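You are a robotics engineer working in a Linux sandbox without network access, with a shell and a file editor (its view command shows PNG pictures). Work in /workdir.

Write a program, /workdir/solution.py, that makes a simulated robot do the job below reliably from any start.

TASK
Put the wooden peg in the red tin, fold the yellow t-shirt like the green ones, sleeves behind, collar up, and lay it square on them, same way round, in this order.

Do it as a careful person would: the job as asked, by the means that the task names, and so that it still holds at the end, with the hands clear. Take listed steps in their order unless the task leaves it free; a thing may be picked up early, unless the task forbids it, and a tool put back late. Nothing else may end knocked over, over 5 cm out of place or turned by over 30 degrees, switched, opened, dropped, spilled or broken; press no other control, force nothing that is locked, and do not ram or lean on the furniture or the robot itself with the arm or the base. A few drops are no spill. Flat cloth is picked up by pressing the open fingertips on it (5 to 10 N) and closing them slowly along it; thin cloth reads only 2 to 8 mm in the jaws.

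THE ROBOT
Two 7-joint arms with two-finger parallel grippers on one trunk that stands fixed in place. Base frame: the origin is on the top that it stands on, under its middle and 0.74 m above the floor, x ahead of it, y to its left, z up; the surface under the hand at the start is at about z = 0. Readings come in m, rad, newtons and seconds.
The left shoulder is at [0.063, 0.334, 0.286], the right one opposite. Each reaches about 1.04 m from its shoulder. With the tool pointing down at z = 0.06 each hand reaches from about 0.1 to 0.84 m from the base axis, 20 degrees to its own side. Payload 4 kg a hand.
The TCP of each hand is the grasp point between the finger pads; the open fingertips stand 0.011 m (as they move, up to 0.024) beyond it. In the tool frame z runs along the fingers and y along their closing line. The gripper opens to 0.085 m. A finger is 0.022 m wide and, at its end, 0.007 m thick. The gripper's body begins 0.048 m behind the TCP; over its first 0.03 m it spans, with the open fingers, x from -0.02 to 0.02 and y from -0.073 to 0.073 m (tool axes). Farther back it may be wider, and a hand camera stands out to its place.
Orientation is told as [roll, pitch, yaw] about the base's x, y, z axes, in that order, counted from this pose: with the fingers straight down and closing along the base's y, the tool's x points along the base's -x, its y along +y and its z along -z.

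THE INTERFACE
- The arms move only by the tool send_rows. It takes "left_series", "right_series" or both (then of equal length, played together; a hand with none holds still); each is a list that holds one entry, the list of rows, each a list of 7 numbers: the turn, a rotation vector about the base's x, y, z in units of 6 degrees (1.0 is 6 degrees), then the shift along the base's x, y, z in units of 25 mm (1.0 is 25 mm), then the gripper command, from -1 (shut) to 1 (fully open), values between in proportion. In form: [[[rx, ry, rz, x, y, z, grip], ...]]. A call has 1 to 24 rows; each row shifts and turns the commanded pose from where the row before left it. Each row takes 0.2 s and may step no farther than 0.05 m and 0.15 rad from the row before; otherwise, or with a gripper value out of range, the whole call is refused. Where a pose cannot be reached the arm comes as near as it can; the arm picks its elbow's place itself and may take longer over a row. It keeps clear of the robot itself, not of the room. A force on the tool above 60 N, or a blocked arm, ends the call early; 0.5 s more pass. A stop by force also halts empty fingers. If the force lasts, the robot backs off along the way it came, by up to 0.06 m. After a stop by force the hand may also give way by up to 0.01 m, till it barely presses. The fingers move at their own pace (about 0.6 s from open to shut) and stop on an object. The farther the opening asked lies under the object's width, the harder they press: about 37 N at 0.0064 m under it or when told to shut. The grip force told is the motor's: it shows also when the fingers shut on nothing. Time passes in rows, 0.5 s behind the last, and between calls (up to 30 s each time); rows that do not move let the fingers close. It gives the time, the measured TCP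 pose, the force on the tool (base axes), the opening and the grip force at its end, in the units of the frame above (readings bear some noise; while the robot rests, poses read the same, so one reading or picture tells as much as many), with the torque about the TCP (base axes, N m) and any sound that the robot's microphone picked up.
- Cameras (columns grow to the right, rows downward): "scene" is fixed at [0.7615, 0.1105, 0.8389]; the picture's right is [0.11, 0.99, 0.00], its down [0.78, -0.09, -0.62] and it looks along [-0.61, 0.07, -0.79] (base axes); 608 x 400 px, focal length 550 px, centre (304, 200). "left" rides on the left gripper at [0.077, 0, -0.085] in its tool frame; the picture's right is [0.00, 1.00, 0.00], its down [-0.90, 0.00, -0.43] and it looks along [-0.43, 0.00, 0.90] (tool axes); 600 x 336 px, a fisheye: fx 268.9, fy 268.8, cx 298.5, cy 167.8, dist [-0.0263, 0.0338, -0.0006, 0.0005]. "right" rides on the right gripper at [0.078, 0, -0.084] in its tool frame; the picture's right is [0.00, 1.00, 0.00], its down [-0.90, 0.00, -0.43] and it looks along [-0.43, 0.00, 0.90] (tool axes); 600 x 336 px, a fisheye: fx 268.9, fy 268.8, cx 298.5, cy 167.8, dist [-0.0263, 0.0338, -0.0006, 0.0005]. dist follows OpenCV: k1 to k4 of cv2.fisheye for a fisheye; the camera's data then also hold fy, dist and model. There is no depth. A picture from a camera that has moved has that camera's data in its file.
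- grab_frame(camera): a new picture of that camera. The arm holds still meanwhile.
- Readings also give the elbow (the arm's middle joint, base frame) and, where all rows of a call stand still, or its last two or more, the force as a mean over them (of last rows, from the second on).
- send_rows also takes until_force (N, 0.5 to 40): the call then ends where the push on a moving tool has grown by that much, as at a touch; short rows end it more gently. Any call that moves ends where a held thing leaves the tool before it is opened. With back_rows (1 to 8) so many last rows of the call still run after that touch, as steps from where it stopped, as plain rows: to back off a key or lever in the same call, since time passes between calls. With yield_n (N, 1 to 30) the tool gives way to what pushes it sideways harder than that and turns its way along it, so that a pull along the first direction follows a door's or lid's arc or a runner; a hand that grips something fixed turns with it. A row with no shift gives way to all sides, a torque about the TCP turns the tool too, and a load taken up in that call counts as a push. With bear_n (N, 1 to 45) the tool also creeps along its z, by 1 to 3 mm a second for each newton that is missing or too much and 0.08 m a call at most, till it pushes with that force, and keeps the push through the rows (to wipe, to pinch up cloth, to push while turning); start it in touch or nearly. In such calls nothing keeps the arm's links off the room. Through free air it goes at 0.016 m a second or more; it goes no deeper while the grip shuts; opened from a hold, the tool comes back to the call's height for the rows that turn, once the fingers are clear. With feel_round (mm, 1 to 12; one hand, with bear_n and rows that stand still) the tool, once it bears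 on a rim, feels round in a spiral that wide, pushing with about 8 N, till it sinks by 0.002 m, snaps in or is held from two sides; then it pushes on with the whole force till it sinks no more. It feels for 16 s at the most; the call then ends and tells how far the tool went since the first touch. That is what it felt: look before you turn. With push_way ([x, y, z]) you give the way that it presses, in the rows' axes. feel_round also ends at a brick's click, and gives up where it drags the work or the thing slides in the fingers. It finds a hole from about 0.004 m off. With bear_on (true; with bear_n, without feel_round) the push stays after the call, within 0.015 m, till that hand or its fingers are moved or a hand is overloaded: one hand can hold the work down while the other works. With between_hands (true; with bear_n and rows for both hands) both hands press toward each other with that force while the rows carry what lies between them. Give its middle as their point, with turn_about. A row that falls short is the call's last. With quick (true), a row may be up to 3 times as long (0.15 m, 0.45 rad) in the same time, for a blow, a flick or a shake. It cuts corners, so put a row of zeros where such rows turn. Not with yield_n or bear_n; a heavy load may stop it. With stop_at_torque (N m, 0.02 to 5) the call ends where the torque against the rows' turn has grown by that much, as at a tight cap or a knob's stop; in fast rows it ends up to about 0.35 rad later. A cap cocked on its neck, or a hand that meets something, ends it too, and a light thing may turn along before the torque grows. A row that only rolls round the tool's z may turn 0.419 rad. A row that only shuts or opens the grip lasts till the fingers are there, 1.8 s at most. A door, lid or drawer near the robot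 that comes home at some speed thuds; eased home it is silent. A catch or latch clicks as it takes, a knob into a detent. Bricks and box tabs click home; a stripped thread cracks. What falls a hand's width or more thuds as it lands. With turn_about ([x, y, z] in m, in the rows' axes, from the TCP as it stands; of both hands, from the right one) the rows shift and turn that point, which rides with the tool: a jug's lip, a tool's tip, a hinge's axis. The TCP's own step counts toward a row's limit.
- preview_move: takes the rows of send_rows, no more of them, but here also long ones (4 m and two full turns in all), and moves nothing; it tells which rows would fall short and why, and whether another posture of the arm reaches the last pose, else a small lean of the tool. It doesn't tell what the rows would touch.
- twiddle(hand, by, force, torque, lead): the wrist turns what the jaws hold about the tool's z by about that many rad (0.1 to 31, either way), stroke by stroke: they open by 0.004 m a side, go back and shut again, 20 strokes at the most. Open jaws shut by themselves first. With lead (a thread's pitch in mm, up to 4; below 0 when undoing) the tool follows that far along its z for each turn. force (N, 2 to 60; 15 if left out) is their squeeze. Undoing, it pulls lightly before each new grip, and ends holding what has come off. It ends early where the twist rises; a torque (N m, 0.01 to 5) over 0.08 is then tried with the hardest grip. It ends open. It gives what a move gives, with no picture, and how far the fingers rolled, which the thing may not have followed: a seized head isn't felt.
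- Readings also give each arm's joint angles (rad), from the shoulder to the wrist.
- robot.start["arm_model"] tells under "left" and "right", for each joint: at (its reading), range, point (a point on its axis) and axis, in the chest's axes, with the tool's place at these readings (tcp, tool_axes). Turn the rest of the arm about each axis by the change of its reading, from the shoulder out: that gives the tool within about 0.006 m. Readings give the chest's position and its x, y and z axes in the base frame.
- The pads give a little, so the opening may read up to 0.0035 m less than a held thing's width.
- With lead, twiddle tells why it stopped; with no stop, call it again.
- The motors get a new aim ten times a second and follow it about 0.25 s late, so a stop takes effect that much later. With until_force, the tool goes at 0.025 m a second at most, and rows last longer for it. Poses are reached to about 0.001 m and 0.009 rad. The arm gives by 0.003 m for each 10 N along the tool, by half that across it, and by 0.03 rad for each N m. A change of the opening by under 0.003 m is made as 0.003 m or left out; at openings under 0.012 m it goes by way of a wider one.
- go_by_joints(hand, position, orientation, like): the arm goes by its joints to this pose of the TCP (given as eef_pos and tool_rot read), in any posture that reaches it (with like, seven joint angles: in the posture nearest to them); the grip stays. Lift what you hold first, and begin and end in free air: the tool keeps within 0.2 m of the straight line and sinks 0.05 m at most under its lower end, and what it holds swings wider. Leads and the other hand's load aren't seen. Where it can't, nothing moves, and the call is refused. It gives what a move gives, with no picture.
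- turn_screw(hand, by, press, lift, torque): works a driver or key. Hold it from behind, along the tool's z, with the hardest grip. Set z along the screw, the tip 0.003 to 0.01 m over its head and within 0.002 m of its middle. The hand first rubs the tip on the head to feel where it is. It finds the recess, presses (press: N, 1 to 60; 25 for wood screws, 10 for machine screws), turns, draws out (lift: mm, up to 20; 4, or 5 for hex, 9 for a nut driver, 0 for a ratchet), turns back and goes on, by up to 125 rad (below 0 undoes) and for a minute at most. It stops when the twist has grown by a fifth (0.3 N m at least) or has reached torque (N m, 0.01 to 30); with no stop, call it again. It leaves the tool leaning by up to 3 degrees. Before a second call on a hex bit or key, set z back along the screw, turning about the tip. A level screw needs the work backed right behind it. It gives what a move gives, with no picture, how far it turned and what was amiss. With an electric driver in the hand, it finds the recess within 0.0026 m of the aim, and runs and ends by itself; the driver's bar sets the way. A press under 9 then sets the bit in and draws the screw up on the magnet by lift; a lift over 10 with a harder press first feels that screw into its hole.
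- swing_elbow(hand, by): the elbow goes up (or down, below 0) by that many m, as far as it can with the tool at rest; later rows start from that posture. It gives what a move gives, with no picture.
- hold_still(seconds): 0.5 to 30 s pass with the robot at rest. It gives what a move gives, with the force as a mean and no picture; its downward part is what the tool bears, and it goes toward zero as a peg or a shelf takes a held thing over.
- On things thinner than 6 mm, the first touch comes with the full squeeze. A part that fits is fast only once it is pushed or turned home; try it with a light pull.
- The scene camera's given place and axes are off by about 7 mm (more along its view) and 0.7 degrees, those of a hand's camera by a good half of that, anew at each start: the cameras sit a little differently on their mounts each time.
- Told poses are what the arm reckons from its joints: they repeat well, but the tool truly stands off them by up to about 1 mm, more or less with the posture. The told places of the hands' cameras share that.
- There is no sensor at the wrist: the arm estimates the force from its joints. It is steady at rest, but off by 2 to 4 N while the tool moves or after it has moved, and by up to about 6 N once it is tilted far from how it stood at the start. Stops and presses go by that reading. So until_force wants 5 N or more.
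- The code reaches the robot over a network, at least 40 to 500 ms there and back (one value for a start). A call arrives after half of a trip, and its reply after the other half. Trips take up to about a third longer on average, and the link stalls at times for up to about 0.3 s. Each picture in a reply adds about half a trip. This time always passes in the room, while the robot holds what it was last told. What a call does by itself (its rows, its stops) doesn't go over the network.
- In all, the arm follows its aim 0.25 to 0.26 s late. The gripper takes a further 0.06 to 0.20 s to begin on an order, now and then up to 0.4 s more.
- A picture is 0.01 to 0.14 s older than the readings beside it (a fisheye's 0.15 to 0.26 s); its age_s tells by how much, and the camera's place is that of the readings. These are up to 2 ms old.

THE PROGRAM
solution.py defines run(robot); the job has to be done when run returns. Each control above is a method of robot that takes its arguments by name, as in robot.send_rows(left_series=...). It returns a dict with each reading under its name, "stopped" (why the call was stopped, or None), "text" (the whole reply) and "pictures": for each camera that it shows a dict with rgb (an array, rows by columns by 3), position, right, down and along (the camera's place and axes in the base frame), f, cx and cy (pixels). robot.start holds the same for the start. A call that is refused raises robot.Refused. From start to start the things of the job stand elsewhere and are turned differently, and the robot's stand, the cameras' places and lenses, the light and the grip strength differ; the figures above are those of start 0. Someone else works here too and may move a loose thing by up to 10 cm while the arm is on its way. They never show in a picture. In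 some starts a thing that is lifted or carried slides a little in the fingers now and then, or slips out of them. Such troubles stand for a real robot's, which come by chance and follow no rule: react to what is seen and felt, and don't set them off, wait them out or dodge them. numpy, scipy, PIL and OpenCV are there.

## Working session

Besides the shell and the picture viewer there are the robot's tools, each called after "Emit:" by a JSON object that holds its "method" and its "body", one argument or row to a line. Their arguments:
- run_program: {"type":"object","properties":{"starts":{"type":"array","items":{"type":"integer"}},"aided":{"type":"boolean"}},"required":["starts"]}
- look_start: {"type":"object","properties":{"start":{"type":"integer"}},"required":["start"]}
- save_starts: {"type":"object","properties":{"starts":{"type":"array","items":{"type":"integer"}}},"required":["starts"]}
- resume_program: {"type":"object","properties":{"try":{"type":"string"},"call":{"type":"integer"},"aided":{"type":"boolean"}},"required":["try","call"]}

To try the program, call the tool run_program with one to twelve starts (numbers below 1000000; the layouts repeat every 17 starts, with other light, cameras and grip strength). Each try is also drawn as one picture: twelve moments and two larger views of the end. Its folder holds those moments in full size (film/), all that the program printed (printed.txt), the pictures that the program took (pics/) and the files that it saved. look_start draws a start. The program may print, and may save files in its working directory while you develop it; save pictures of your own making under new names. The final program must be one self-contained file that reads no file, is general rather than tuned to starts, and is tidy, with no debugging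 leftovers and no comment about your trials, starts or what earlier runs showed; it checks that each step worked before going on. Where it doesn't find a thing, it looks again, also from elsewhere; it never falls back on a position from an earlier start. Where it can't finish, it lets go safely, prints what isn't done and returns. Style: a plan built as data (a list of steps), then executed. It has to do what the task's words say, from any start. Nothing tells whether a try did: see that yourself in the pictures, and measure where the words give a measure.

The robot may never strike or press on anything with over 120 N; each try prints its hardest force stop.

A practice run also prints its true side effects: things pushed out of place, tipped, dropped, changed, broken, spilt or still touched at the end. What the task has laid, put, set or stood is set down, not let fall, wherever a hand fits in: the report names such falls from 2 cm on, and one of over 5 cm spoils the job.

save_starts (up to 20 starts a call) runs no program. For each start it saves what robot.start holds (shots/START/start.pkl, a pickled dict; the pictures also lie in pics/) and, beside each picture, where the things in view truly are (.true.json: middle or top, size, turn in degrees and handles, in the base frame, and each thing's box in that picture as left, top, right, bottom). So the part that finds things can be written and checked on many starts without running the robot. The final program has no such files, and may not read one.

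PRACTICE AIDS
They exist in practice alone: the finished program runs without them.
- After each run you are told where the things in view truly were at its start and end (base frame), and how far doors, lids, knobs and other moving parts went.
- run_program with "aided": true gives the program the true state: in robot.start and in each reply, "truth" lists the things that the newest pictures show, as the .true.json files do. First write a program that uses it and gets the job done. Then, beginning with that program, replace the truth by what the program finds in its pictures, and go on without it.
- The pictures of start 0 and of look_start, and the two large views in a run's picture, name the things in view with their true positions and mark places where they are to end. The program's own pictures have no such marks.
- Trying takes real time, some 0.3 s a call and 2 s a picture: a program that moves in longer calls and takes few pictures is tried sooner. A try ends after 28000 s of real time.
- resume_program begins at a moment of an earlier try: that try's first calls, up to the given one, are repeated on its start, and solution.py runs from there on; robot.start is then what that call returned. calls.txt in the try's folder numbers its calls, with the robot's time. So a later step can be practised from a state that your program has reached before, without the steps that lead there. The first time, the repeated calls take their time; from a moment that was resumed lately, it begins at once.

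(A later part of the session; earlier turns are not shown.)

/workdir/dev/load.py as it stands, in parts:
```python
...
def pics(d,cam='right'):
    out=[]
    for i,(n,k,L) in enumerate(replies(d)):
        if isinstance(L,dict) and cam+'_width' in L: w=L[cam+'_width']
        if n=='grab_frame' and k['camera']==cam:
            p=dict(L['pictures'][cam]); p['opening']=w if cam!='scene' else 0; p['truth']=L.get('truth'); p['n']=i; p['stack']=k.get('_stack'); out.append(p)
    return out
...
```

```bash
cd /workdir && ls runs | tail -15 && ls runs/009_start62 && cat dev/why.py dev/res.py dev/tr.py dev/load.py dev/fake.py && cat runs/009_start63/log.txt | cut -c1-220 | head -60
```

```text
008_start53
008_start57
008_start58
009_start60
009_start61
009_start62
009_start63
009_start64
009_start65
009_start66
009_start67
009_start70
009_start71
009_start74
009_start75
calls.txt
film
film.png
lens.pkl
log.txt
pics
printed.txt
replies.pkl
solution.py
import sys; sys.path.insert(0,'/workdir/dev')
from load import *
n=int(sys.argv[2])
for s in sys.argv[3:]:
    d=f'{sys.argv[1]}_start{s}'; print('==',s)
    L=[l for l in open(f'/workdir/runs/{d}/log.txt') if 'grab_frame' not in l]
    for l in L[-n:]: print(l.rstrip().replace(', ',',')[:300])
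    R=[r for r in replies(d) if isinstance(r[2],dict)]
    print([l for l in R[-1][2]['text'].split('\n') if 'row' in l or 'stop' in l])
import sys; sys.path.insert(0,'/workdir/dev')
from load import *
import re
G=src()
def lens(d,P):
    import os
    f=f'/workdir/runs/{d}/lens.pkl'; L=G['Lens']()
    if os.path.exists(f): L.mount,L.cast=pickle.load(open(f,'rb'))
    else: L.calibrate(P[:5]); pickle.dump((L.mount,L.cast),open(f,'wb'))
    return L
def crop(L,p,z,o,ax,size=(0.17,0.17),px=0.001):
    a,b=np.meshgrid(np.arange(-size[0],size[0],px),np.arange(-size[1],size[1],px),indexing='ij')
    pts=G['at'](o,z)+a[...,None]*ax+b[...,None]*G['left_of'](ax)
    c,r,ok=L.pixels(p,pts); return cv2.remap(p['rgb'],c,r,cv2.INTER_CUBIC)
def one(d):
    P=pics(d); L=lens(d,P); log=open(f'/workdir/runs/{d}/log.txt').read()
    m=re.findall(r'>> pile \[(.*?)\] (\S+)',log)
    if not m or 'result' not in log: return None
    o=np.array(m[-1][0].split(),float); ax=G['compass'](np.radians(float(m[-1][1])))
    im=crop(L,P[-1],0.052,o,ax).copy()
    cv2.rectangle(im,(170-107,170-120),(170+107,170+124),(255,0,255),1)
    v=re.search(r'variant \d+ (.*)',log); v=' '.join(re.findall(r': ([-\d.]+)',v.group(1))) if v else ''
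    return im,d[9:]+': '+v,re.findall(r'>> result (.*)',log)[-1]
if __name__=='__main__':
    from multiprocessing import Pool
    ds=sorted(x.split('/')[-1] for a in sys.argv[1:] for x in glob.glob(f'/workdir/runs/{a}*'))
    R=[r for r in Pool(4).map(one,ds) if r]
    for r in R: print(r[1],r[2].replace(', ',','))
    save([r[0] for r in R],min(len(R),4 if len(R)!=9 else 3),[r[1] for r in R])
import sys; sys.path.insert(0,'/workdir/dev')
from load import *
def tr(d):
    P=pics(d); Y=[t for t in P[-1]['truth'] or [] if 'yellow' in t['name']]
    Gs=[t for p in P for t in p['truth'] or [] if 'folded' in t['name'] and t['centre'][2]>0.02]
    if not Y or not Gs or Y[0]['centre'][2]<0.04: return ''
    y,g=Y[0],Gs[-1]; a=np.radians(g['yaw']); u=np.array([np.cos(a),np.sin(a)]); v=np.array([u[1],-u[0]])
    f=lambda p:(np.round([(np.array(p[:2])-g['centre'][:2])@v,(np.array(p[:2])-g['centre'][:2])@u],3)*1000).astype(int).tolist()
    C=sorted(map(f,y['corners']),key=lambda c:(c[0]>0,c[1]))
    return f"{d[4:]} corners {C} top {y['top_z']} mid {f(y['centre'])} neck {f(y['neck'])} hem {[f(c) for c in y['own_corners'][:2]]} slv {[f(c) for c in y['own_corners'][2:]]} open {y['lies_open']}".replace(', ',',')
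if __name__=='__main__':
    for d in sorted(x.split('/')[-1] for a in sys.argv[1:] for x in glob.glob(f'/workdir/runs/{a}*')):
        t=tr(d)
        if t: print(t)
import pickle,glob,numpy as np,cv2,sys,time
from PIL import Image
def replies(d):
    out=[]
    with open(f'/workdir/runs/{d}/replies.pkl','rb') as f:
        while True:
            try: out.append(pickle.load(f))
            except Exception: return out
def pics(d,cam='right'):
    out=[]
    for i,(n,k,L) in enumerate(replies(d)):
        if isinstance(L,dict) and cam+'_width' in L: w=L[cam+'_width']
        if n=='grab_frame' and k['camera']==cam:
            p=dict(L['pictures'][cam]); p['opening']=w if cam!='scene' else 0; p['truth']=L.get('truth'); p['n']=i; p['stack']=k.get('_stack'); out.append(p)
    return out
def src():
    g={'__name__':'__main__'}
    exec(''.join(open(f).read() for f in sorted(glob.glob('/workdir/src/*.py'))),g); return g
def save(ims,cols,labels=None,scale=1.0):
    ims=[np.ascontiguousarray(np.clip(i,0,255).astype('u1')) for i in ims]
    ims=[cv2.resize(i,None,fx=scale,fy=scale,interpolation=cv2.INTER_AREA if scale<1 else cv2.INTER_CUBIC) for i in ims]
    for i,l in zip(ims,labels or []): cv2.putText(i,str(l),(3,12),0,0.45,(255,255,255),1)
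    while len(ims)%cols: ims.append(ims[0]*0)
    Image.fromarray(np.vstack([np.hstack(ims[i:i+cols]) for i in range(0,len(ims),cols)])).save('/workdir/view/s.png')
def truth(d):
    T={}
    for n,k,L in replies(d):
        if isinstance(L,dict):
            for t in L.get('truth') or []:
                T.setdefault(t['name']+('2' if 'folded' in t['name'] and t['centre'][2]<0.02 else ''),t)
    return T
def mark(im,c,p,col=(255,0,255),r=2):
    q=(np.asarray(p)[:2]-c.ORIGIN)/c.CELL; cv2.circle(im,(int(round(q[1])),int(round(q[0]))),r,col,-1)
def seg(im,c,p,q,col=(255,0,255)):
    a,b=[(np.asarray(x)[:2]-c.ORIGIN)/c.CELL for x in(p,q)]; cv2.line(im,(int(round(a[1])),int(round(a[0]))),(int(round(b[1])),int(round(b[0]))),col,1)
# flat-world stand-in for the robot: catches programming errors before a real try
import sys; sys.path.insert(0,'/workdir/dev')
from load import *
import os,tempfile
from scipy.spatial.transform import Rotation as Rot
G=src(); Chart,Lens=G['Chart'],G['Lens']
class Fake:
    class Refused(Exception): pass
    def __init__(s,new,old):
        d=f'006_start{new}'; s.start=replies(d)[0][2]; s.s=dict(s.start); P=pics(d); s.T=truth(d)
        L=Lens(); L.mount,L.cast=pickle.load(open('/tmp/M.pkl','rb'))[new]; s.c=Chart(L,P[:4],0.012); s.tex=s.c.rgb.copy(); s.tex[~s.c.seen]=(170,160,150)
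        s.p0=P[0]; s.stage=0; s.hold=None; s.peg=np.array(s.T['wooden peg']['centre'])
        s.later=[]
        for f in ('p01_right_fold1','p04_right_fold2','p08_right_end'):
            p=pickle.load(open(f'/workdir/runs/005_start{old}/{f}.pkl','rb')); p['opening']=0.085; s.later.append(Chart(Lens(),[p],0.004 if 'end' not in f else 0.05))
        s.rho={h:(1 if h=='right' else -1)*s.s[h+'_joint angles'][6] for h in('left','right')}
    def send_rows(s,**k):
        s.s=dict(s.s); rel=False
        for h in('left','right'):
            if h+'_series' in k:
                rows=k[h+'_series'][0]; assert 1<=len(rows)<=24
                for r in rows:
                    r=np.array(r); assert np.linalg.norm(r[:3])*np.radians(6)<=0.15 and np.linalg.norm(r[3:6])<=2 and abs(r[6])<=1,r
                    p=s.s[h+'_eef_pos']=(np.array(s.s[h+'_eef_pos'])+r[3:6]*0.025).tolist()
                    R=Rot.from_rotvec(r[:3]*np.radians(6))*Rot.from_euler('xyz',s.s[h+'_tool_rot']); s.s[h+'_tool_rot']=R.as_euler('xyz').tolist()
                    x=-R.as_matrix()[:,0]; s.rho[h]=G['near_angle'](np.arctan2(x[1],x[0])-np.arctan2(p[1]-(0.334 if h=='left' else -0.334),p[0]-0.063),s.rho[h])
                    s.s[h+'_joint angles']=[0]*6+[(1 if h=='right' else -1)*s.rho[h]]
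                w=(r[6]+1)/2*0.085
                if w<0.002 and s.hold is None: s.hold='peg' if np.linalg.norm((p-s.peg)[:2])<0.03 else 'cloth'; s.pegtake(p)
                if s.hold and w<0.002: w=0.015 if s.hold=='peg' else 0.004
                elif s.hold and h=='right': rel=True
                s.s[h+'_width']=w
        if rel:
            if s.hold=='peg':
                x=-R.as_matrix()[:,0]; a,b=G['Frame'](np.array(p)-0.024*R.as_matrix()[:,2],x).measure(s.c.points); s.tex[(abs(a)<0.052)&(abs(b)<0.008)]=s.wood
            else:
                c=s.later[s.stage]; s.stage+=1; y=G['morph'](s.mask(),cv2.MORPH_DILATE,7); s.tex[y]=np.median(s.tex[s.c.bare()],0)
                m=G['morph'](G['find_cloth'](c).mask if G['find_cloth'](c) else c.blobs(c.yellow(),0.02)[0].mask,cv2.MORPH_DILATE,1); s.tex[m]=c.rgb[m]; s.m=m
            s.hold=None
        s.s['t']=round(s.s['t']+0.2*len(rows)+0.7,1); s.s['stopped']=None; return s.s
    def go_by_joints(s,hand,position,orientation,like):
        s.s=dict(s.s); h=hand; s.s[h+'_eef_pos']=position; s.s[h+'_tool_rot']=orientation; s.s[h+'_joint angles']=like; s.rho[h]=(1 if h=='right' else -1)*like[6]; s.s['stopped']=None; return s.s
    def mask(s): return s.m if hasattr(s,'m') else G['find_cloth'](s.c).mask
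    def pegtake(s,p):
        if s.hold=='peg':
            b=G['find_peg'](s.c); s.wood=np.percentile(s.tex[b.mask],75,0); s.tex[G['morph'](b.mask,cv2.MORPH_DILATE,7)]=np.median(s.tex[s.c.bare()],0); s.peg=s.peg+9
    def preview_move(s,**k): return {'text':'every row is in reach'}
    def grab_frame(s,camera):
        if camera!='right': return {'pictures':{camera:s.start['pictures'][camera]}}
        R=Rot.from_euler('xyz',s.s['right_tool_rot']).as_matrix()*[-1,1,-1]; p=dict(s.p0); p.pop('truth')
        p['position']=s.s['right_eef_pos']+R@[0.078,0,-0.084]; p['right']=R@[0,1,0]; p['down']=R@[-0.9028,0,-0.43]; p['along']=R@[-0.43,0,0.9028]
        v,u=np.indices((336,600)); x=(u-p['cx'])/p['f']; y=(v-p['cy'])/p['fy']; r=np.hypot(x,y)+1e-9
        th=np.linspace(0,1.5,200); th=np.interp(r,th*np.polyval([*p['dist'][::-1],1],th**2),th)
        d=(np.sin(th)*x/r)[...,None]*p['right']+(np.sin(th)*y/r)[...,None]*p['down']+np.cos(th)[...,None]*p['along']
        q=p['position']-d*(p['position'][2]-0.012)/np.minimum(d[...,2:],-1e-3); q=((q[...,:2]-Chart.ORIGIN)/Chart.CELL).astype('f4')
        p['rgb']=cv2.remap(s.tex,q[...,1],q[...,0],cv2.INTER_LINEAR,borderValue=(170,160,150)).astype('u1')
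        return {'pictures':{camera:p},'stopped':None,'text':''}
if __name__=='__main__':
    code=open('/workdir/solution.py').read(); os.makedirs('/tmp/fk',exist_ok=True); os.chdir('/tmp/fk')
    new=int(sys.argv[1]); g={'__name__':'__main__'}; exec(code,g); g['run'](Fake(new,new%17))
cwd /workdir/runs/009_start63
   >> variant 63 {'GRIP_ASIDE': 0.06, 'SPLAY': 0.25, 'STEER': 0, 'LAST_OPENING': 0.05, 'SLACK': 0.002}
1 GBJ swing<travel<park t=8.3 real=9  l [0.412, 0.628, 0.64] like [-0.7, 0.1, 0.0, 0.9, 0.0, 1.9, -0.0] got [-0.6, 0.1, 0.1, 0.8, -0.0, 1.6, 0.0] w 0.0852
2 jaws<survey<_run_code t=9.1 real=10  | r [0.376, 0.012, 0.323] w=0.0852 g=0.1 Fz=-0.3 j=[0.8, 0.4, -0.0, 1.3, 0.0, 1.4, 2.3]
3 GBJ swing<travel<look t=11.2 real=12  r [0.311, -0.079, 0.453] like [0.7, 0.2, 0.0, 1.2, 0.0, 1.8, 2.5] got [0.6, 0.2, -0.1, 1.2, -0.1, 1.9, 2.4] w 0.0852
4 grab_frame {'camera': 'right'} picture<look<survey
5 GBJ swing<travel<look t=22.5 real=23  r [0.19, -0.082, 0.452] like [1.3, -0.1, 0.0, 1.5, 0.0, 1.7, -1.3] got [1.3, -0.1, -0.0, 1.5, 0.2, 1.7, -1.2] w 0.0852
6 grab_frame {'camera': 'right'} picture<look<survey
7 GBJ swing<travel<look t=26.0 real=28  r [0.426, 0.157, 0.432] like [1.0, 0.7, 0.0, 0.5, 0.0, 1.9, -0.6] got [1.0, 0.7, 0.0, 0.5, 0.1, 1.8, -0.6] w 0.0852
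8 grab_frame {'camera': 'right'} picture<look<survey
9 GBJ swing<travel<look t=30.2 real=33  r [0.233, 0.162, 0.402] like [1.2, 0.4, 0.0, 1.1, 0.0, 1.7, 0.6] got [1.1, 0.4, -0.1, 1.1, -0.1, 1.5, 0.6] w 0.0852
10 grab_frame {'camera': 'right'} picture<look<survey
11 GBJ swing<travel<look t=34.6 real=39  r [0.354, 0.094, 0.324] like [0.9, 0.5, 0.0, 1.1, 0.0, 1.5, 1.8] got [0.8, 0.5, -0.1, 1.1, -0.1, 1.6, 1.8] w 0.0852
12 GBJ swing<travel<look t=36.2 real=41  r [0.354, 0.094, 0.222] like [0.9, 0.6, 0.0, 1.3, 0.0, 1.2, 1.8] got [0.8, 0.6, -0.1, 1.3, -0.1, 1.3, 1.9] w 0.0852
13 grab_frame {'camera': 'right'} picture<look<survey
14 jaws<put_peg_in_tin<_run_code t=49.4 real=101  | r [0.354, 0.094, 0.222] w=0.0852 g=0.0 Fz=-0.6 j=[0.8, 0.6, -0.1, 1.3, -0.1, 1.3, 1.9]
15 travel<look<locate t=50.6 real=103  | r [0.354, 0.094, 0.324] w=0.0852 g=0.0 Fz=-0.6 j=[0.8, 0.5, -0.1, 1.1, -0.1, 1.6, 1.8]
16 GBJ swing<travel<look t=56.4 real=108  r [0.375, 0.318, 0.323] like [1.1, 0.9, 0.0, 0.5, 0.0, 1.8, 0.0] got [1.2, 0.9, 0.2, 0.5, -0.2, 1.5, 0.1] w 0.0852
17 GBJ swing<travel<look t=57.4 real=109  r [0.376, 0.32, 0.242] like [1.1, 1.0, 0.0, 0.5, 0.0, 1.7, 0.0] got [1.2, 1.0, 0.2, 0.5, -0.2, 1.4, 0.1] w 0.0852
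18 grab_frame {'camera': 'right'} picture<look<locate
19 travel<look<locate t=58.6 real=113  | r [0.374, 0.318, 0.323] w=0.0852 g=0.1 Fz=-0.8 j=[1.2, 0.9, 0.2, 0.5, -0.2, 1.5, 0.0]
20 GBJ swing<travel<look t=61.3 real=115  r [0.23, 0.198, 0.324] like [1.3, 0.5, 0.0, 1.2, 0.0, 1.5, 0.0] got [1.4, 0.4, 0.2, 1.3, -0.1, 1.2, 0.1] w 0.0852
21 GBJ swing<travel<look t=62.7 real=116  r [0.229, 0.199, 0.242] like [1.3, 0.5, 0.0, 1.4, 0.0, 1.2, 0.0] got [1.4, 0.5, 0.2, 1.4, -0.1, 1.0, 0.1] w 0.0852
22 grab_frame {'camera': 'right'} picture<look<locate
   >> tin [0.407 0.38  0.04 ] 2.2655342124559956 0.1420723935351048 0.0885529152051484 peg [0.2478 0.2562 0.012 ] 2.2455375888134883 0.10632405387741425
23 travel<take_peg<put_peg_in_tin t=64.5 real=122  | r [0.23, 0.198, 0.324] w=0.0852 g=0.1 Fz=-1.1 j=[1.4, 0.4, 0.2, 1.3, -0.1, 1.3, 0.1]
24 GBJ swing<travel<take_peg t=67.9 real=125  r [0.249, 0.255, 0.324] like [1.2, 0.8, 0.0, 0.6, 0.0, 1.7, 1.0] got [1.2, 0.8, -0.0, 0.6, -0.0, 1.7, 1.0] w 0.0852
25 GBJ swing<travel<take_peg t=70.2 real=128  r [0.249, 0.255, 0.143] like [1.2, 0.8, 0.0, 1.1, 0.0, 1.2, 1.0] got [1.2, 0.8, -0.0, 1.1, -0.0, 1.2, 1.0] w 0.0852
26 travel<take_peg<put_peg_in_tin t=71.2 real=129  | r [0.249, 0.255, 0.099] w=0.0852 g=0.1 Fz=1.0 j=[1.2, 0.9, -0.0, 1.2, -0.0, 1.1, 1.0]
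27 grab_frame {'camera': 'right'} picture<take_peg<put_peg_in_tin
28 take_peg<put_peg_in_tin t=72.7 real=132  | r [0.249, 0.256, 0.077] w=0.05 g=0.0 Fz=-1.0 j=[1.2, 0.9, -0.0, 1.2, -0.0, 1.0, 1.0]
29 take_peg<put_peg_in_tin t=75.3 real=135  | r [0.249, 0.256, 0.027] w=0.05 g=0.1 Fz=0.9 j=[1.2, 1.0, -0.0, 1.2, -0.0, 0.9, 1.0]
30 jaws<take_peg<put_peg_in_tin t=76.6 real=137  | r [0.249, 0.257, 0.027] w=0.016 g=20.4 Fz=1.4 j=[1.2, 1.0, -0.0, 1.2, -0.0, 0.9, 1.0]
31 take_peg<put_peg_in_tin t=78.4 real=140  | r [0.249, 0.256, 0.148] w=0.016 g=20.4 Fz=-0.6 j=[1.2, 0.8, -0.1, 1.1, -0.0, 1.2, 1.0]
32 travel<look<set_peg_down t=80.0 real=143  | r [0.249, 0.256, 0.323] w=0.016 g=21.1 Fz=-1.6 j=[1.2, 0.8, -0.0, 0.6, -0.0, 1.7, 1.0]
33 GBJ swing<travel<look t=82.5 real=147  r [0.466, 0.36, 0.321] like [1.0, 0.9, 0.0, 0.5, 0.0, 1.7, 1.3] got [1.0, 0.9, 0.3, 0.5, -0.5, 1.2, 1.5] w 0.016
34 GBJ swing<travel<look t=83.8 real=149  r [0.466, 0.362, 0.234] like [1.0, 1.0, 0.0, 0.5, 0.0, 1.6, 1.3] got [1.0, 1.0, 0.1, 0.5, -0.3, 1.2, 1.4] w 0.016
35 grab_frame {'camera': 'right'} picture<look<set_peg_down
36 travel<set_peg_down<put_peg_in_tin t=85.5 real=154  | r [0.402, 0.375, 0.095] w=0.016 g=20.9 Fz=1.4 j=[1.2, 1.2, 0.2, 0.5, -0.1, 1.2, 1.2]
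37 grab_frame {'camera': 'right'} picture<set_peg_down<put_peg_in_tin
   >> peg end 0.05112063301765594 0.05316202693870713
38 grab_frame {'camera': 'right'} picture<still_there<set_peg_down
39 set_peg_down<put_peg_in_tin t=86.9 real=159  | r [0.402, 0.376, 0.08] w=0.016 g=20.7 Fz=1.6 j=[1.2, 1.2, 0.2, 0.5, -0.2, 1.2, 1.2]
40 set_peg_down<put_peg_in_tin t=89.5 real=163  | r [0.401, 0.377, 0.032] w=0.016 g=20.8 Fz=0.6 j=[1.2, 1.3, 0.2, 0.6, -0.1, 1.1, 1.2]
41 jaws<set_peg_down<put_peg_in_tin t=90.7 real=165  | r [0.401, 0.377, 0.032] w=0.032 g=0.1 Fz=2.8 j=[1.2, 1.3, 0.2, 0.6, -0.1, 1.1, 1.2]
42 back_off<set_peg_down<put_peg_in_tin t=91.8 real=166  | r [0.396, 0.37, 0.129] w=0.0324 g=0.0 Fz=0.9 j=[1.2, 1.2, 0.2, 0.5, -0.1, 1.2, 1.2]
43 jaws<put_peg_in_tin<_run_code t=93.0 real=167  | r [0.396, 0.37, 0.13] w=0.0852 g=0.1 Fz=-0.5 j=[1.2, 1.2, 0.2, 0.5, -0.1, 1.2, 1.2]
44 travel<look<locate t=94.6 real=168  | r [0.394, 0.367, 0.32] w=0.0852 g=0.1 Fz=-0.8 j=[1.2, 0.9, 0.2, 0.5, -0.1, 1.3, 1.2]
45 GBJ swing<travel<look t=98.6 real=172  r [0.38, 0.327, 0.323] like [1.1, 0.9, 0.0, 0.5, 0.0, 1.8, 0.0] got [1.2, 0.9, 0.3, 0.5, -0.3, 1.4, 0.1] w 0.0852
46 GBJ swing<travel<look t=100.6 real=174  r [0.382, 0.328, 0.241] like [1.1, 1.0, 0.0, 0.5, 0.0, 1.6, 0.0] got [1.1, 1.0, -0.2, 0.5, 0.2, 1.4, -0.0] w 0.0852
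47 grab_frame {'camera': 'right'} picture<look<locate
48 GBJ swing<travel<look t=101.6 real=177  r [0.382, 0.328, 0.241] like [1.1, 1.0, 0.0, 0.5, 0.0, 1.6, 0.0] got [1.1, 1.0, -0.2, 0.5, 0.2, 1.4, -0.0] w 0.0852
49 grab_frame {'camera': 'right'} picture<look<locate
   >> tin [0.4022 0.3773 0.04  ] 2.256525623435319 0.14229733753596757 0.08868315738894587 peg [0.4058 0.3786 0.012 ] 2.2730537942880003 0.10899146664986976
50 travel<look<locate t=102.8 real=180  | r [0.381, 0.326, 0.322] w=0.0852 g=0.0 Fz=0.1 j=[1.1, 0.9, -0.2, 0.5, 0.2, 1.4, -0.0]
51 GBJ swing<travel<look t=105.0 real=181  r [0.49, 0.137, 0.353] like [0.8, 0.7, 0.0, 0.8, 0.0, 1.7, 0.0] got [0.8, 0.7, -0.1, 0.8, 0.1, 1.5, -0.0] w 0.0852
52 grab_frame {'camera': 'right'} picture<look<locate
   >> pile [0.5346 0.1756 0.04  ] -44.609893555763186 0.22436367568869864 0.20027446329792992
53 GBJ swing<travel<look t=111.5 real=187  r [0.242, -0.099, 0.452] like [0.7, -0.0, 0.0, 1.5, 0.0, 1.7, 1.6] got [0.8, -0.0, 0.1, 1.5, -0.2, 1.7, 1.6] w 0.0852
54 grab_frame {'camera': 'right'} picture<look<locate
```

View /workdir/start0/pics/000_scene.png

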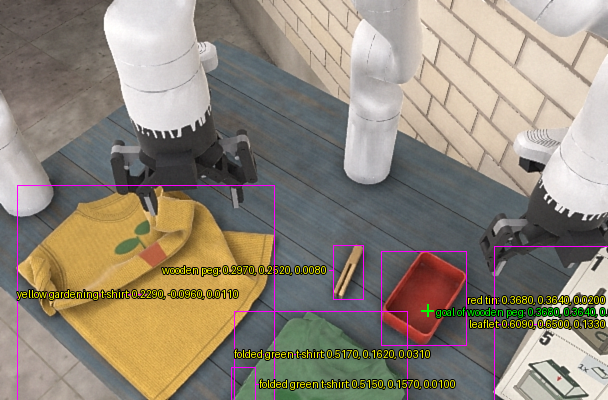

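View /workdir/runs/009_start74/film.png

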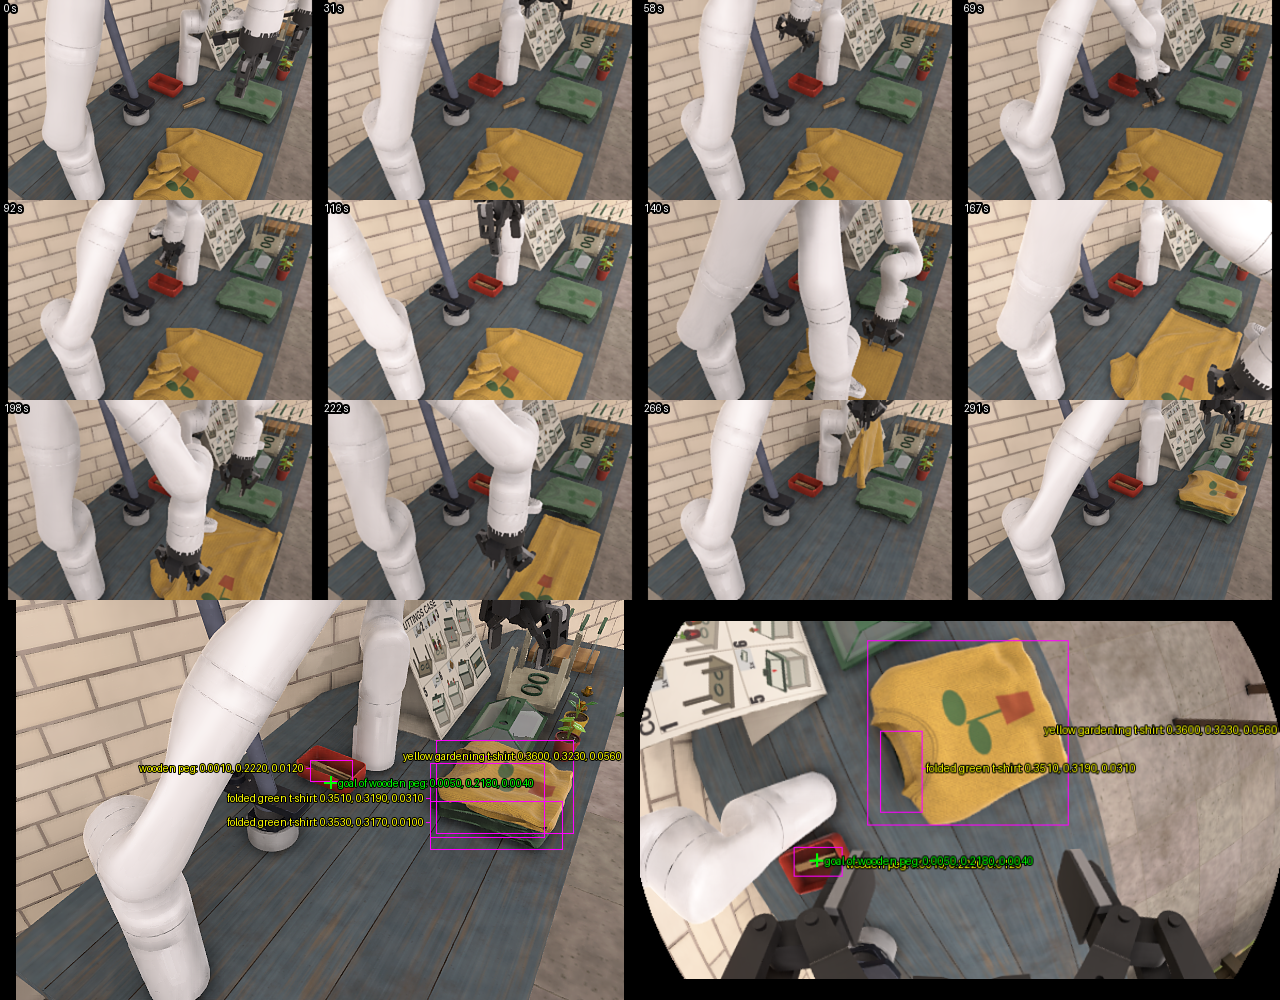

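```bash
cd /workdir && grep -h '>>' runs/009_start74/log.txt runs/009_start66/log.txt | cut -c1-420; sed -n '60,200p' runs/009_start74/log.txt | grep -v grab_frame | cut -c1-130 | sed 's/j=.*//' | tail -62
```

```text
   >> variant 74 {'GRIP_ASIDE': 0.07, 'SPLAY': 0.2, 'STEER': 0, 'LAST_OPENING': 0.04, 'SLACK': 0.002}
   >> tin [0.0036 0.2216 0.04  ] 3.0961694805349183 0.14530659725950587 0.09199798116930123 peg [0.1588 0.1898 0.012 ] 1.0460009443994807 0.10913070053317543
   >> peg end 0.05239624187023517 0.054565350266587716
   >> tin [0.004  0.2214 0.04  ] 3.0875910789756995 0.14622187912111814 0.09127503640055426 peg [0.0018 0.224  0.012 ] 3.0860946173642025 0.11027748507441928
   >> pile [0.347  0.3238 0.04  ] -0.37004515943860194 0.22655071421606993 0.2012561268493142
   >> first Frame(origin=array([ 0.2545, -0.3134,  0.    ]), axis=array([ 0.283 ,  0.9591, -0.    ])) {-1: Frame(origin=array([0.472, 0.072, 0.   ]), axis=array([-1., -0., -0.])), 1: Frame(origin=array([0.1319, 0.0054, 0.    ]), axis=array([0.8491, 0.5283, 0.    ]))} Frame(origin=array([ 0.4994, -0.2969,  0.    ]), axis=array([-0.0003,  1.    ,  0.    ])) {'right': Pose(tip=array([ 0.3626, -0.2932,  0.    ]), heading
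   >> second Frame(origin=array([ 0.417 , -0.2966,  0.    ]), axis=array([-0.,  1.,  0.])) 0.48460000288495164 (np.float64(0.35840000732565164), np.float64(0.18299998695644287)) [[0.099, 0.192], [0.092, 0.249], [0.088, 0.181], [0.092, 0.183], [0.094, 0.183]]
   >> pile [0.347  0.3231 0.04  ] -0.2540168594424667 0.22635688565239304 0.20264116867014453
   >> strip Frame(origin=array([ 0.4047, -0.0511,  0.    ]), axis=array([-0.0149,  0.9999,  0.    ])) 0.4919602801554993 0.20158657443066985 (np.float64(-0.24479282477058611), np.float64(0.0033011554212808818)) [[0.101, 0.105], [0.098, 0.098], [0.098, 0.097], [0.103, 0.103], [0.104, 0.106]]
   >> options [(4.418111580457959, 1), (2.6168468316359945, -1)]
   >> result [-0.117  0.127 -0.115  0.127] [[0.11, 0.119], [0.113, 0.123], [0.107, 0.115], [0.101, 0.108], [0.097, 0.1]]
   >> variant 66 {'GRIP_ASIDE': 0.06, 'SPLAY': 0.25, 'STEER': 0, 'LAST_OPENING': 0.04, 'SLACK': 0.009}
   >> tin [0.4107 0.3417 0.04  ] 2.3884419671260617 0.14243586726957402 0.08854145102783212 peg [0.1612 0.2453 0.012 ] 2.1262904726108465 0.10653503122632633
   >> tin [0.4096 0.3422 0.04  ] 2.3884417297904466 0.1422535135811224 0.0882678578785127 peg [0.2352 0.308  0.012 ] 1.5323537367737086 0.10646121179644381
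   >> peg end 0.053672660436357766 0.05323060589822191
   >> tin [0.4069 0.339  0.04  ] 2.3884412934126256 0.14252714847490155 0.08845016425652785 peg [0.409 0.34  0.012] 2.3561944901923457 0.10806601717798214
   >> pile [0.5628 0.1394 0.04  ] -40.35075598887346 0.22355323676424138 0.20026375950707392
   >> first Frame(origin=array([ 0.0365, -0.142 ,  0.    ]), axis=array([ 0.9691,  0.2467, -0.    ])) {-1: Frame(origin=array([ 0.4751, -0.1308,  0.    ]), axis=array([-0.4972,  0.8676, -0.    ])), 1: Frame(origin=array([0.2456, 0.1253, 0.    ]), axis=array([ 0.8906, -0.4548,  0.    ]))} Frame(origin=array([ 0.2329, -0.4046,  0.    ]), axis=array([ 0.7074,  0.7068, -0.    ])) {'right': Pose(tip=array([ 0.1091, -0.224
   >> second Frame(origin=array([ 0.1765, -0.3415,  0.    ]), axis=array([0.7308, 0.6826, 0.    ])) 0.4748679674565792 (np.float64(0.3394411095317633), np.float64(0.18231198772339705)) [[0.097, 0.179], [0.089, 0.218], [0.088, 0.181], [0.091, 0.183], [0.087, 0.18]]
   >> pile [0.5625 0.1393 0.04  ] -40.14346259971819 0.2239881568746077 0.20090750896115278
   >> strip Frame(origin=array([ 0.3415, -0.1676,  0.    ]), axis=array([0.7259, 0.6878, 0.    ])) 0.48703672175535323 0.1944092650872926 (np.float64(-0.24190319720758438), np.float64(0.00214270989161774)) [[0.103, 0.106], [0.097, 0.095], [0.096, 0.097], [0.099, 0.098], [0.099, 0.099]]
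   >> options [(3.72593240705758, 1), (2.920405361295434, -1)]
   >> result [-0.117  0.128 -0.119  0.115] [[0.115, 0.112], [0.115, 0.11], [0.112, 0.104], [0.105, 0.097], [0.097, 0.096]]
54 GBJ swing<travel<reach_for t=125.4 real=201  r [0.362, -0.293, 0.154] like [0.1, 0.2, 0.0, 2.2, 0.0, 0.7, 1.1] got [0.1, 0.2, 0
55 GBJ swing<travel<reach_for t=132.7 real=206  l [0.39, 0.054, 0.324] like [0.7, 0.3, 0.0, 1.5, 0.0, 1.4, -2.3] got [0.7, 0.3, -0
56 GBJ swing<travel<reach_for t=134.9 real=208  l [0.39, 0.054, 0.154] like [0.7, 0.5, 0.0, 1.8, 0.0, 0.9, -2.3] got [0.7, 0.5, 0.
57 reach_for<fold_first_side t=136.2 real=209  | l [0.39, 0.054, 0.154] w=0.0408 g=0.1 Fz=-0.1 
   >> first Frame(origin=array([ 0.2545, -0.3134,  0.    ]), axis=array([ 0.283 ,  0.9591, -0.    ])) {-1: Frame(origin=array([0.4
59 pinch<fold_first_side t=138.1 real=212  | l [0.39, 0.054, 0.036] w=0.0408 g=0.1 Fz=1.0 
60 jaws<pinch<fold_first_side t=140.3 real=223  | l [0.39, 0.054, 0.024] w=0.0408 g=0.7 Fz=6.9 
61 jaws<pinch<fold_first_side t=147.9 real=299  | l [0.391, 0.053, 0.026] w=0.0032 g=34.8 Fz=7.4 
62 pinch<fold_first_side t=148.8 real=313  | l [0.389, 0.055, 0.047] w=0.0032 g=34.8 Fz=-0.3 
63 carry<fold_first_side t=152.4 real=351  | l [0.214, 0.17, 0.373] w=0.0032 g=34.9 Fz=0.5 
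64 carry<fold_first_side t=156.5 real=388  | l [0.503, 0.17, 0.045] w=0.0032 g=34.6 Fz=0.4 
65 jaws<let_go<fold_first_side t=157.4 real=396  | l [0.502, 0.17, 0.044] w=0.0304 g=0.0 Fz=0.8 
66 back_off<let_go<fold_first_side t=159.4 real=399  | l [0.507, 0.169, 0.215] w=0.0304 g=0.0 Fz=0.2 
67 travel<park<let_go t=160.6 real=400  | l [0.507, 0.17, 0.323] w=0.0304 g=0.1 Fz=-0.6 
68 GBJ swing<travel<park t=166.7 real=407  l [0.413, 0.627, 0.64] like [-0.7, 0.1, 0.0, 0.8, 0.0, 1.9, 0.0] got [-0.6, 0.1, 0.1, 0
69 jaws<let_go<fold_first_side t=168.1 real=410  | r [0.507, -0.247, 0.214] w=0.0852 g=0.0 Fz=1.3 
70 travel<look<locate t=169.3 real=411  | r [0.507, -0.247, 0.324] w=0.0852 g=0.1 Fz=-0.1 
71 GBJ swing<travel<look t=176.9 real=419  r [0.289, -0.053, 0.452] like [1.0, 0.0, 0.0, 1.4, 0.0, 1.7, -1.0] got [0.9, 0.0, -0.2,
   >> second Frame(origin=array([ 0.417 , -0.2966,  0.    ]), axis=array([-0.,  1.,  0.])) 0.48460000288495164 (np.float64(0.35840
73 GBJ swing<travel<reach_for t=184.5 real=429  r [0.319, -0.247, 0.325] like [0.3, -0.1, 0.0, 1.9, 0.0, 1.3, 1.2] got [0.4, -0.1,
74 GBJ swing<travel<reach_for t=187.1 real=431  r [0.319, -0.246, 0.154] like [0.3, 0.2, 0.0, 2.3, 0.0, 0.7, 1.2] got [0.4, 0.2, 0
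75 GBJ swing<travel<reach_for t=194.1 real=441  l [0.316, 0.17, 0.324] like [0.6, -0.0, 0.0, 1.8, 0.0, 1.3, -2.1] got [0.2, -0.0, 
76 GBJ swing<travel<reach_for t=196.6 real=443  l [0.316, 0.17, 0.154] like [0.6, 0.2, 0.0, 2.2, 0.0, 0.7, -2.1] got [0.5, 0.2, -0
77 reach_for<fold_second_side t=197.9 real=445  | l [0.316, 0.169, 0.155] w=0.0404 g=0.0 Fz=0.1 
79 pinch<fold_second_side t=199.6 real=452  | l [0.316, 0.17, 0.035] w=0.0404 g=0.2 Fz=0.8 
80 jaws<pinch<fold_second_side t=201.8 real=468  | l [0.316, 0.17, 0.026] w=0.0404 g=0.3 Fz=1.4 
81 jaws<pinch<fold_second_side t=205.2 real=503  | l [0.316, 0.17, 0.026] w=0.0032 g=35.1 Fz=8.2 
82 pinch<fold_second_side t=206.2 real=516  | l [0.315, 0.171, 0.047] w=0.0032 g=34.9 Fz=-0.3 
83 carry<fold_second_side t=210.8 real=568  | l [0.315, 0.17, 0.039] w=0.0032 g=35.2 Fz=0.9 
84 jaws<let_go<fold_second_side t=212.0 real=580  | l [0.316, 0.17, 0.039] w=0.0304 g=0.0 Fz=0.9 
85 back_off<let_go<fold_second_side t=213.9 real=586  | l [0.316, 0.171, 0.208] w=0.0304 g=0.1 Fz=-0.3 
86 travel<park<let_go t=215.1 real=588  | l [0.316, 0.17, 0.324] w=0.0304 g=0.0 Fz=-0.2 
87 GBJ swing<travel<park t=222.0 real=595  l [0.413, 0.627, 0.64] like [-0.7, 0.1, 0.0, 0.8, 0.0, 1.9, 0.0] got [-0.6, 0.1, 0.1, 0
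88 jaws<let_go<fold_second_side t=223.4 real=597  | r [0.319, -0.246, 0.209] w=0.0852 g=0.1 Fz=-0.3 
89 travel<look<locate t=224.6 real=599  | r [0.319, -0.246, 0.323] w=0.0852 g=0.0 Fz=0.7 
90 GBJ swing<travel<look t=228.9 real=603  r [0.323, 0.269, 0.351] like [1.2, 0.8, 0.0, 0.6, 0.0, 1.8, 0.0] got [1.2, 0.7, 0.1, 0.
   >> pile [0.347  0.3231 0.04  ] -0.2540168594424667 0.22635688565239304 0.20264116867014453
92 GBJ swing<travel<look t=232.5 real=609  r [0.357, -0.055, 0.453] like [0.9, 0.1, 0.0, 1.3, 0.0, 1.7, -0.9] got [0.9, 0.1, 0.1, 
   >> strip Frame(origin=array([ 0.4047, -0.0511,  0.    ]), axis=array([-0.0149,  0.9999,  0.    ])) 0.4919602801554993 0.2015865
   >> options [(4.418111580457959, 1), (2.6168468316359945, -1)]
94 GBJ swing<travel<reach_for t=235.6 real=613  r [0.582, -0.052, 0.323] like [0.5, 0.9, 0.0, 0.5, 0.0, 1.8, -0.4] got [0.4, 0.9, 
95 GBJ swing<travel<reach_for t=237.6 real=616  r [0.584, -0.05, 0.151] like [0.5, 1.0, 0.0, 0.9, 0.0, 1.3, -0.4] got [0.4, 1.0, -
96 GBJ swing<travel<reach_for t=243.0 real=622  l [0.304, -0.054, 0.323] like [1.1, 0.3, 0.0, 1.5, 0.0, 1.4, -1.2] got [1.1, 0.3, 
97 GBJ swing<travel<reach_for t=245.2 real=624  l [0.304, -0.055, 0.15] like [1.1, 0.5, 0.0, 1.8, 0.0, 0.9, -1.2] got [1.2, 0.5, 0
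98 reach_for<lay_on_pile t=246.8 real=626  | l [0.305, -0.054, 0.152] w=0.0404 g=0.2 Fz=0.8 
100 pinch<lay_on_pile t=248.4 real=631  | l [0.33, -0.055, 0.035] w=0.0404 g=0.0 Fz=0.8 
101 jaws<pinch<lay_on_pile t=250.6 real=649  | l [0.329, -0.055, 0.027] w=0.0404 g=1.2 Fz=7.4 
102 jaws<pinch<lay_on_pile t=257.6 real=770  | l [0.33, -0.055, 0.03] w=0.0068 g=22.3 Fz=6.9 
103 pinch<lay_on_pile t=258.7 real=796  | l [0.329, -0.053, 0.044] w=0.0068 g=21.7 Fz=1.5 
104 carry<lay_on_pile t=260.3 real=864  | l [0.331, -0.054, 0.174] w=0.0068 g=21.5 Fz=0.3 
105 carry<lay_on_pile t=266.0 real=1034  | l [0.217, 0.397, 0.344] w=0.0052 g=34.6 Fz=0.0 
107 carry<lay_on_pile t=268.7 real=1088  | l [0.347, 0.398, 0.173] w=0.0052 g=34.9 Fz=0.2 
108 carry<lay_on_pile t=270.8 real=1132  | l [0.459, 0.397, 0.082] w=0.0052 g=34.5 Fz=1.9 
109 jaws<let_go<lay_on_pile t=272.2 real=1149  | l [0.459, 0.397, 0.082] w=0.03 g=0.1 Fz=0.6 
110 back_off<let_go<lay_on_pile t=274.2 real=1161  | l [0.458, 0.404, 0.252] w=0.0304 g=0.0 Fz=0.3 
111 GBJ swing<travel<park t=281.7 real=1169  l [0.414, 0.628, 0.639] like [-0.7, 0.1, 0.0, 0.8, 0.0, 1.9, 0.0] got [-0.6, 0.1, 0.1
112 jaws<let_go<lay_on_pile t=283.1 real=1172  | r [0.456, 0.124, 0.252] w=0.0852 g=0.1 Fz=2.4 
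113 GBJ swing<travel<look t=290.5 real=1180  r [0.323, 0.269, 0.352] like [1.2, 0.7, 0.0, 0.6, 0.0, 1.8, 0.0] got [1.2, 0.7, 0.1, 
   >> result [-0.117  0.127 -0.115  0.127] [[0.11, 0.119], [0.113, 0.123], [0.107, 0.115], [0.101, 0.108], [0.097, 0.1]]
```

```bash
cd /workdir && python3 dev/tr.py 009 | cut -c1-260; python3 - <<'E'
import sys; sys.path.insert(0,'dev')
from load import *
P=pics('009_start74')
for t in P[-1]['truth']: print(t)
E
python3 dev/res.py 009 | cut -c1-200
```

```text
start60 corners [[-104,-113],[-89,104],[115,-97],[121,86]] top 0.08 mid [7,-5] neck [-106,0] hem [[-113,-83],[-92,64]] slv [[-52,-19],[-47,7]] open 0.28
start61 corners [[-87,-106],[-93,122],[118,-95],[121,100]] top 0.08 mid [13,7] neck [-103,26] hem [[-91,-92],[-96,70]] slv [[-44,-25],[-33,11]] open 0.29
start63 corners [[-85,-115],[-98,110],[126,-91],[117,103]] top 0.077 mid [12,2] neck [-108,9] hem [[-102,-61],[-96,65]] slv [[-47,-17],[-46,2]] open 0.29
start64 corners [[-101,-77],[-85,134],[108,-86],[122,94]] top 0.087 mid [13,8] neck [-103,27] hem [[-67,-48],[-102,85]] slv [[-45,-8],[-35,1]] open 0.27
start66 corners [[-90,-116],[-95,101],[117,-100],[118,95]] top 0.086 mid [10,-2] neck [-107,-5] hem [[-108,-62],[-109,85]] slv [[-45,-26],[-39,13]] open 0.28
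start67 corners [[-92,-99],[-95,99],[116,-88],[122,86]] top 0.082 mid [14,-1] neck [-103,-5] hem [[-91,-56],[-89,67]] slv [[-36,-29],[-26,36]] open 0.26
start70 corners [[-88,-114],[-87,137],[116,-81],[108,84]] top 0.077 mid [1,12] neck [-117,1] hem [[-106,-86],[-76,78]] slv [[-91,44],[-51,19]] open 0.29
start74 corners [[-97,-103],[-99,113],[118,-93],[115,100]] top 0.078 mid [9,4] neck [-105,10] hem [[-101,-66],[-94,98]] slv [[-45,-17],[-41,13]] open 0.28
start75 corners [[-86,-116],[-85,113],[128,-87],[122,98]] top 0.078 mid [15,0] neck [-104,11] hem [[-90,-65],[-82,41]] slv [[-45,-21],[-33,-2]] open 0.29
{'name': 'wooden peg', 'centre': [0.001, 0.222, 0.012], 'size': [0.105, 0.016, 0.016], 'yaw': -4.0, 'tilt': 1, 'foot_top_z': [0.003, 0.021]}
{'name': 'tin', 'top': [0.005, 0.218, 0.004], 'size': [0.079, 0.134], 'yaw': 87.0}
{'name': 'yellow gardening t-shirt', 'centre': [0.36, 0.323, 0.056], 'corners': [[0.254, 0.434, 0.057], [0.252, 0.218, 0.064], [0.467, 0.224, 0.051], [0.468, 0.417, 0.066]], 'top_z': 0.078, 'own_corners': [[0.249, 0.255, 0.046], [0.259, 0.419, 0.042], [0.306, 0.303, 0.061], [0.31, 0.333, 0.051]], 'lies_open': 0.28, 'neck': [0.246, 0.331, 0.043]}
{'name': 'folded green t-shirt', 'centre': [0.351, 0.319, 0.031], 'size': [0.215, 0.244, 0.021], 'yaw': 89.0, 'tilt': 0, 'foot_top_z': [0.021, 0.041]}
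{'name': 'folded green t-shirt', 'centre': [0.353, 0.317, 0.01], 'size': [0.215, 0.244, 0.021], 'yaw': 87.0, 'tilt': 0, 'foot_top_z': [-0.002, 0.022]}
60: 0.06 0.25 0 0.04 0.002 [-0.118  0.126 -0.124  0.111] [[0.123,0.1],[0.119,0.11],[0.113,0.109],[0.104,0.099],[0.097,0.092]]
61: 0.06 0.25 0.25 0.04 0.002 [-0.112  0.129 -0.116  0.122] [[0.104,0.12],[0.114,0.119],[0.107,0.117],[0.1,0.112],[0.098,0.1]]
63: 0.06 0.25 0 0.05 0.002 [-0.119  0.131 -0.117  0.113] [[0.115,0.109],[0.114,0.113],[0.109,0.112],[0.101,0.105],[0.097,0.096]]
64: 0.05 0.35 0 0.04 0.002 [-0.114  0.127 -0.107  0.127] [[0.087,0.123],[0.105,0.125],[0.096,0.118],[0.093,0.109],[0.091,0.093]]
66: 0.06 0.25 0 0.04 0.009 [-0.117  0.128 -0.119  0.115] [[0.115,0.112],[0.115,0.11],[0.112,0.104],[0.105,0.097],[0.097,0.096]]
67: 0.06 0.25 0.25 0.04 0.009 [-0.116  0.126 -0.112  0.109] [[0.104,0.105],[0.111,0.107],[0.105,0.103],[0.1,0.099],[0.092,0.091]]
70: 0.05 0.35 0 0.04 0.009 [-0.125  0.125 -0.119  0.124] [[0.118,0.117],[0.113,0.123],[0.101,0.122],[0.092,0.109],[0.085,0.087]]
74: 0.07 0.2 0 0.04 0.002 [-0.117  0.127 -0.115  0.127] [[0.11,0.119],[0.113,0.123],[0.107,0.115],[0.101,0.108],[0.097,0.1]]
75: 0.06 0.25 0 0.05 0.002 [-0.113  0.132 -0.121  0.115] [[0.109,0.106],[0.119,0.114],[0.111,0.112],[0.104,0.107],[0.097,0.1]]
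```

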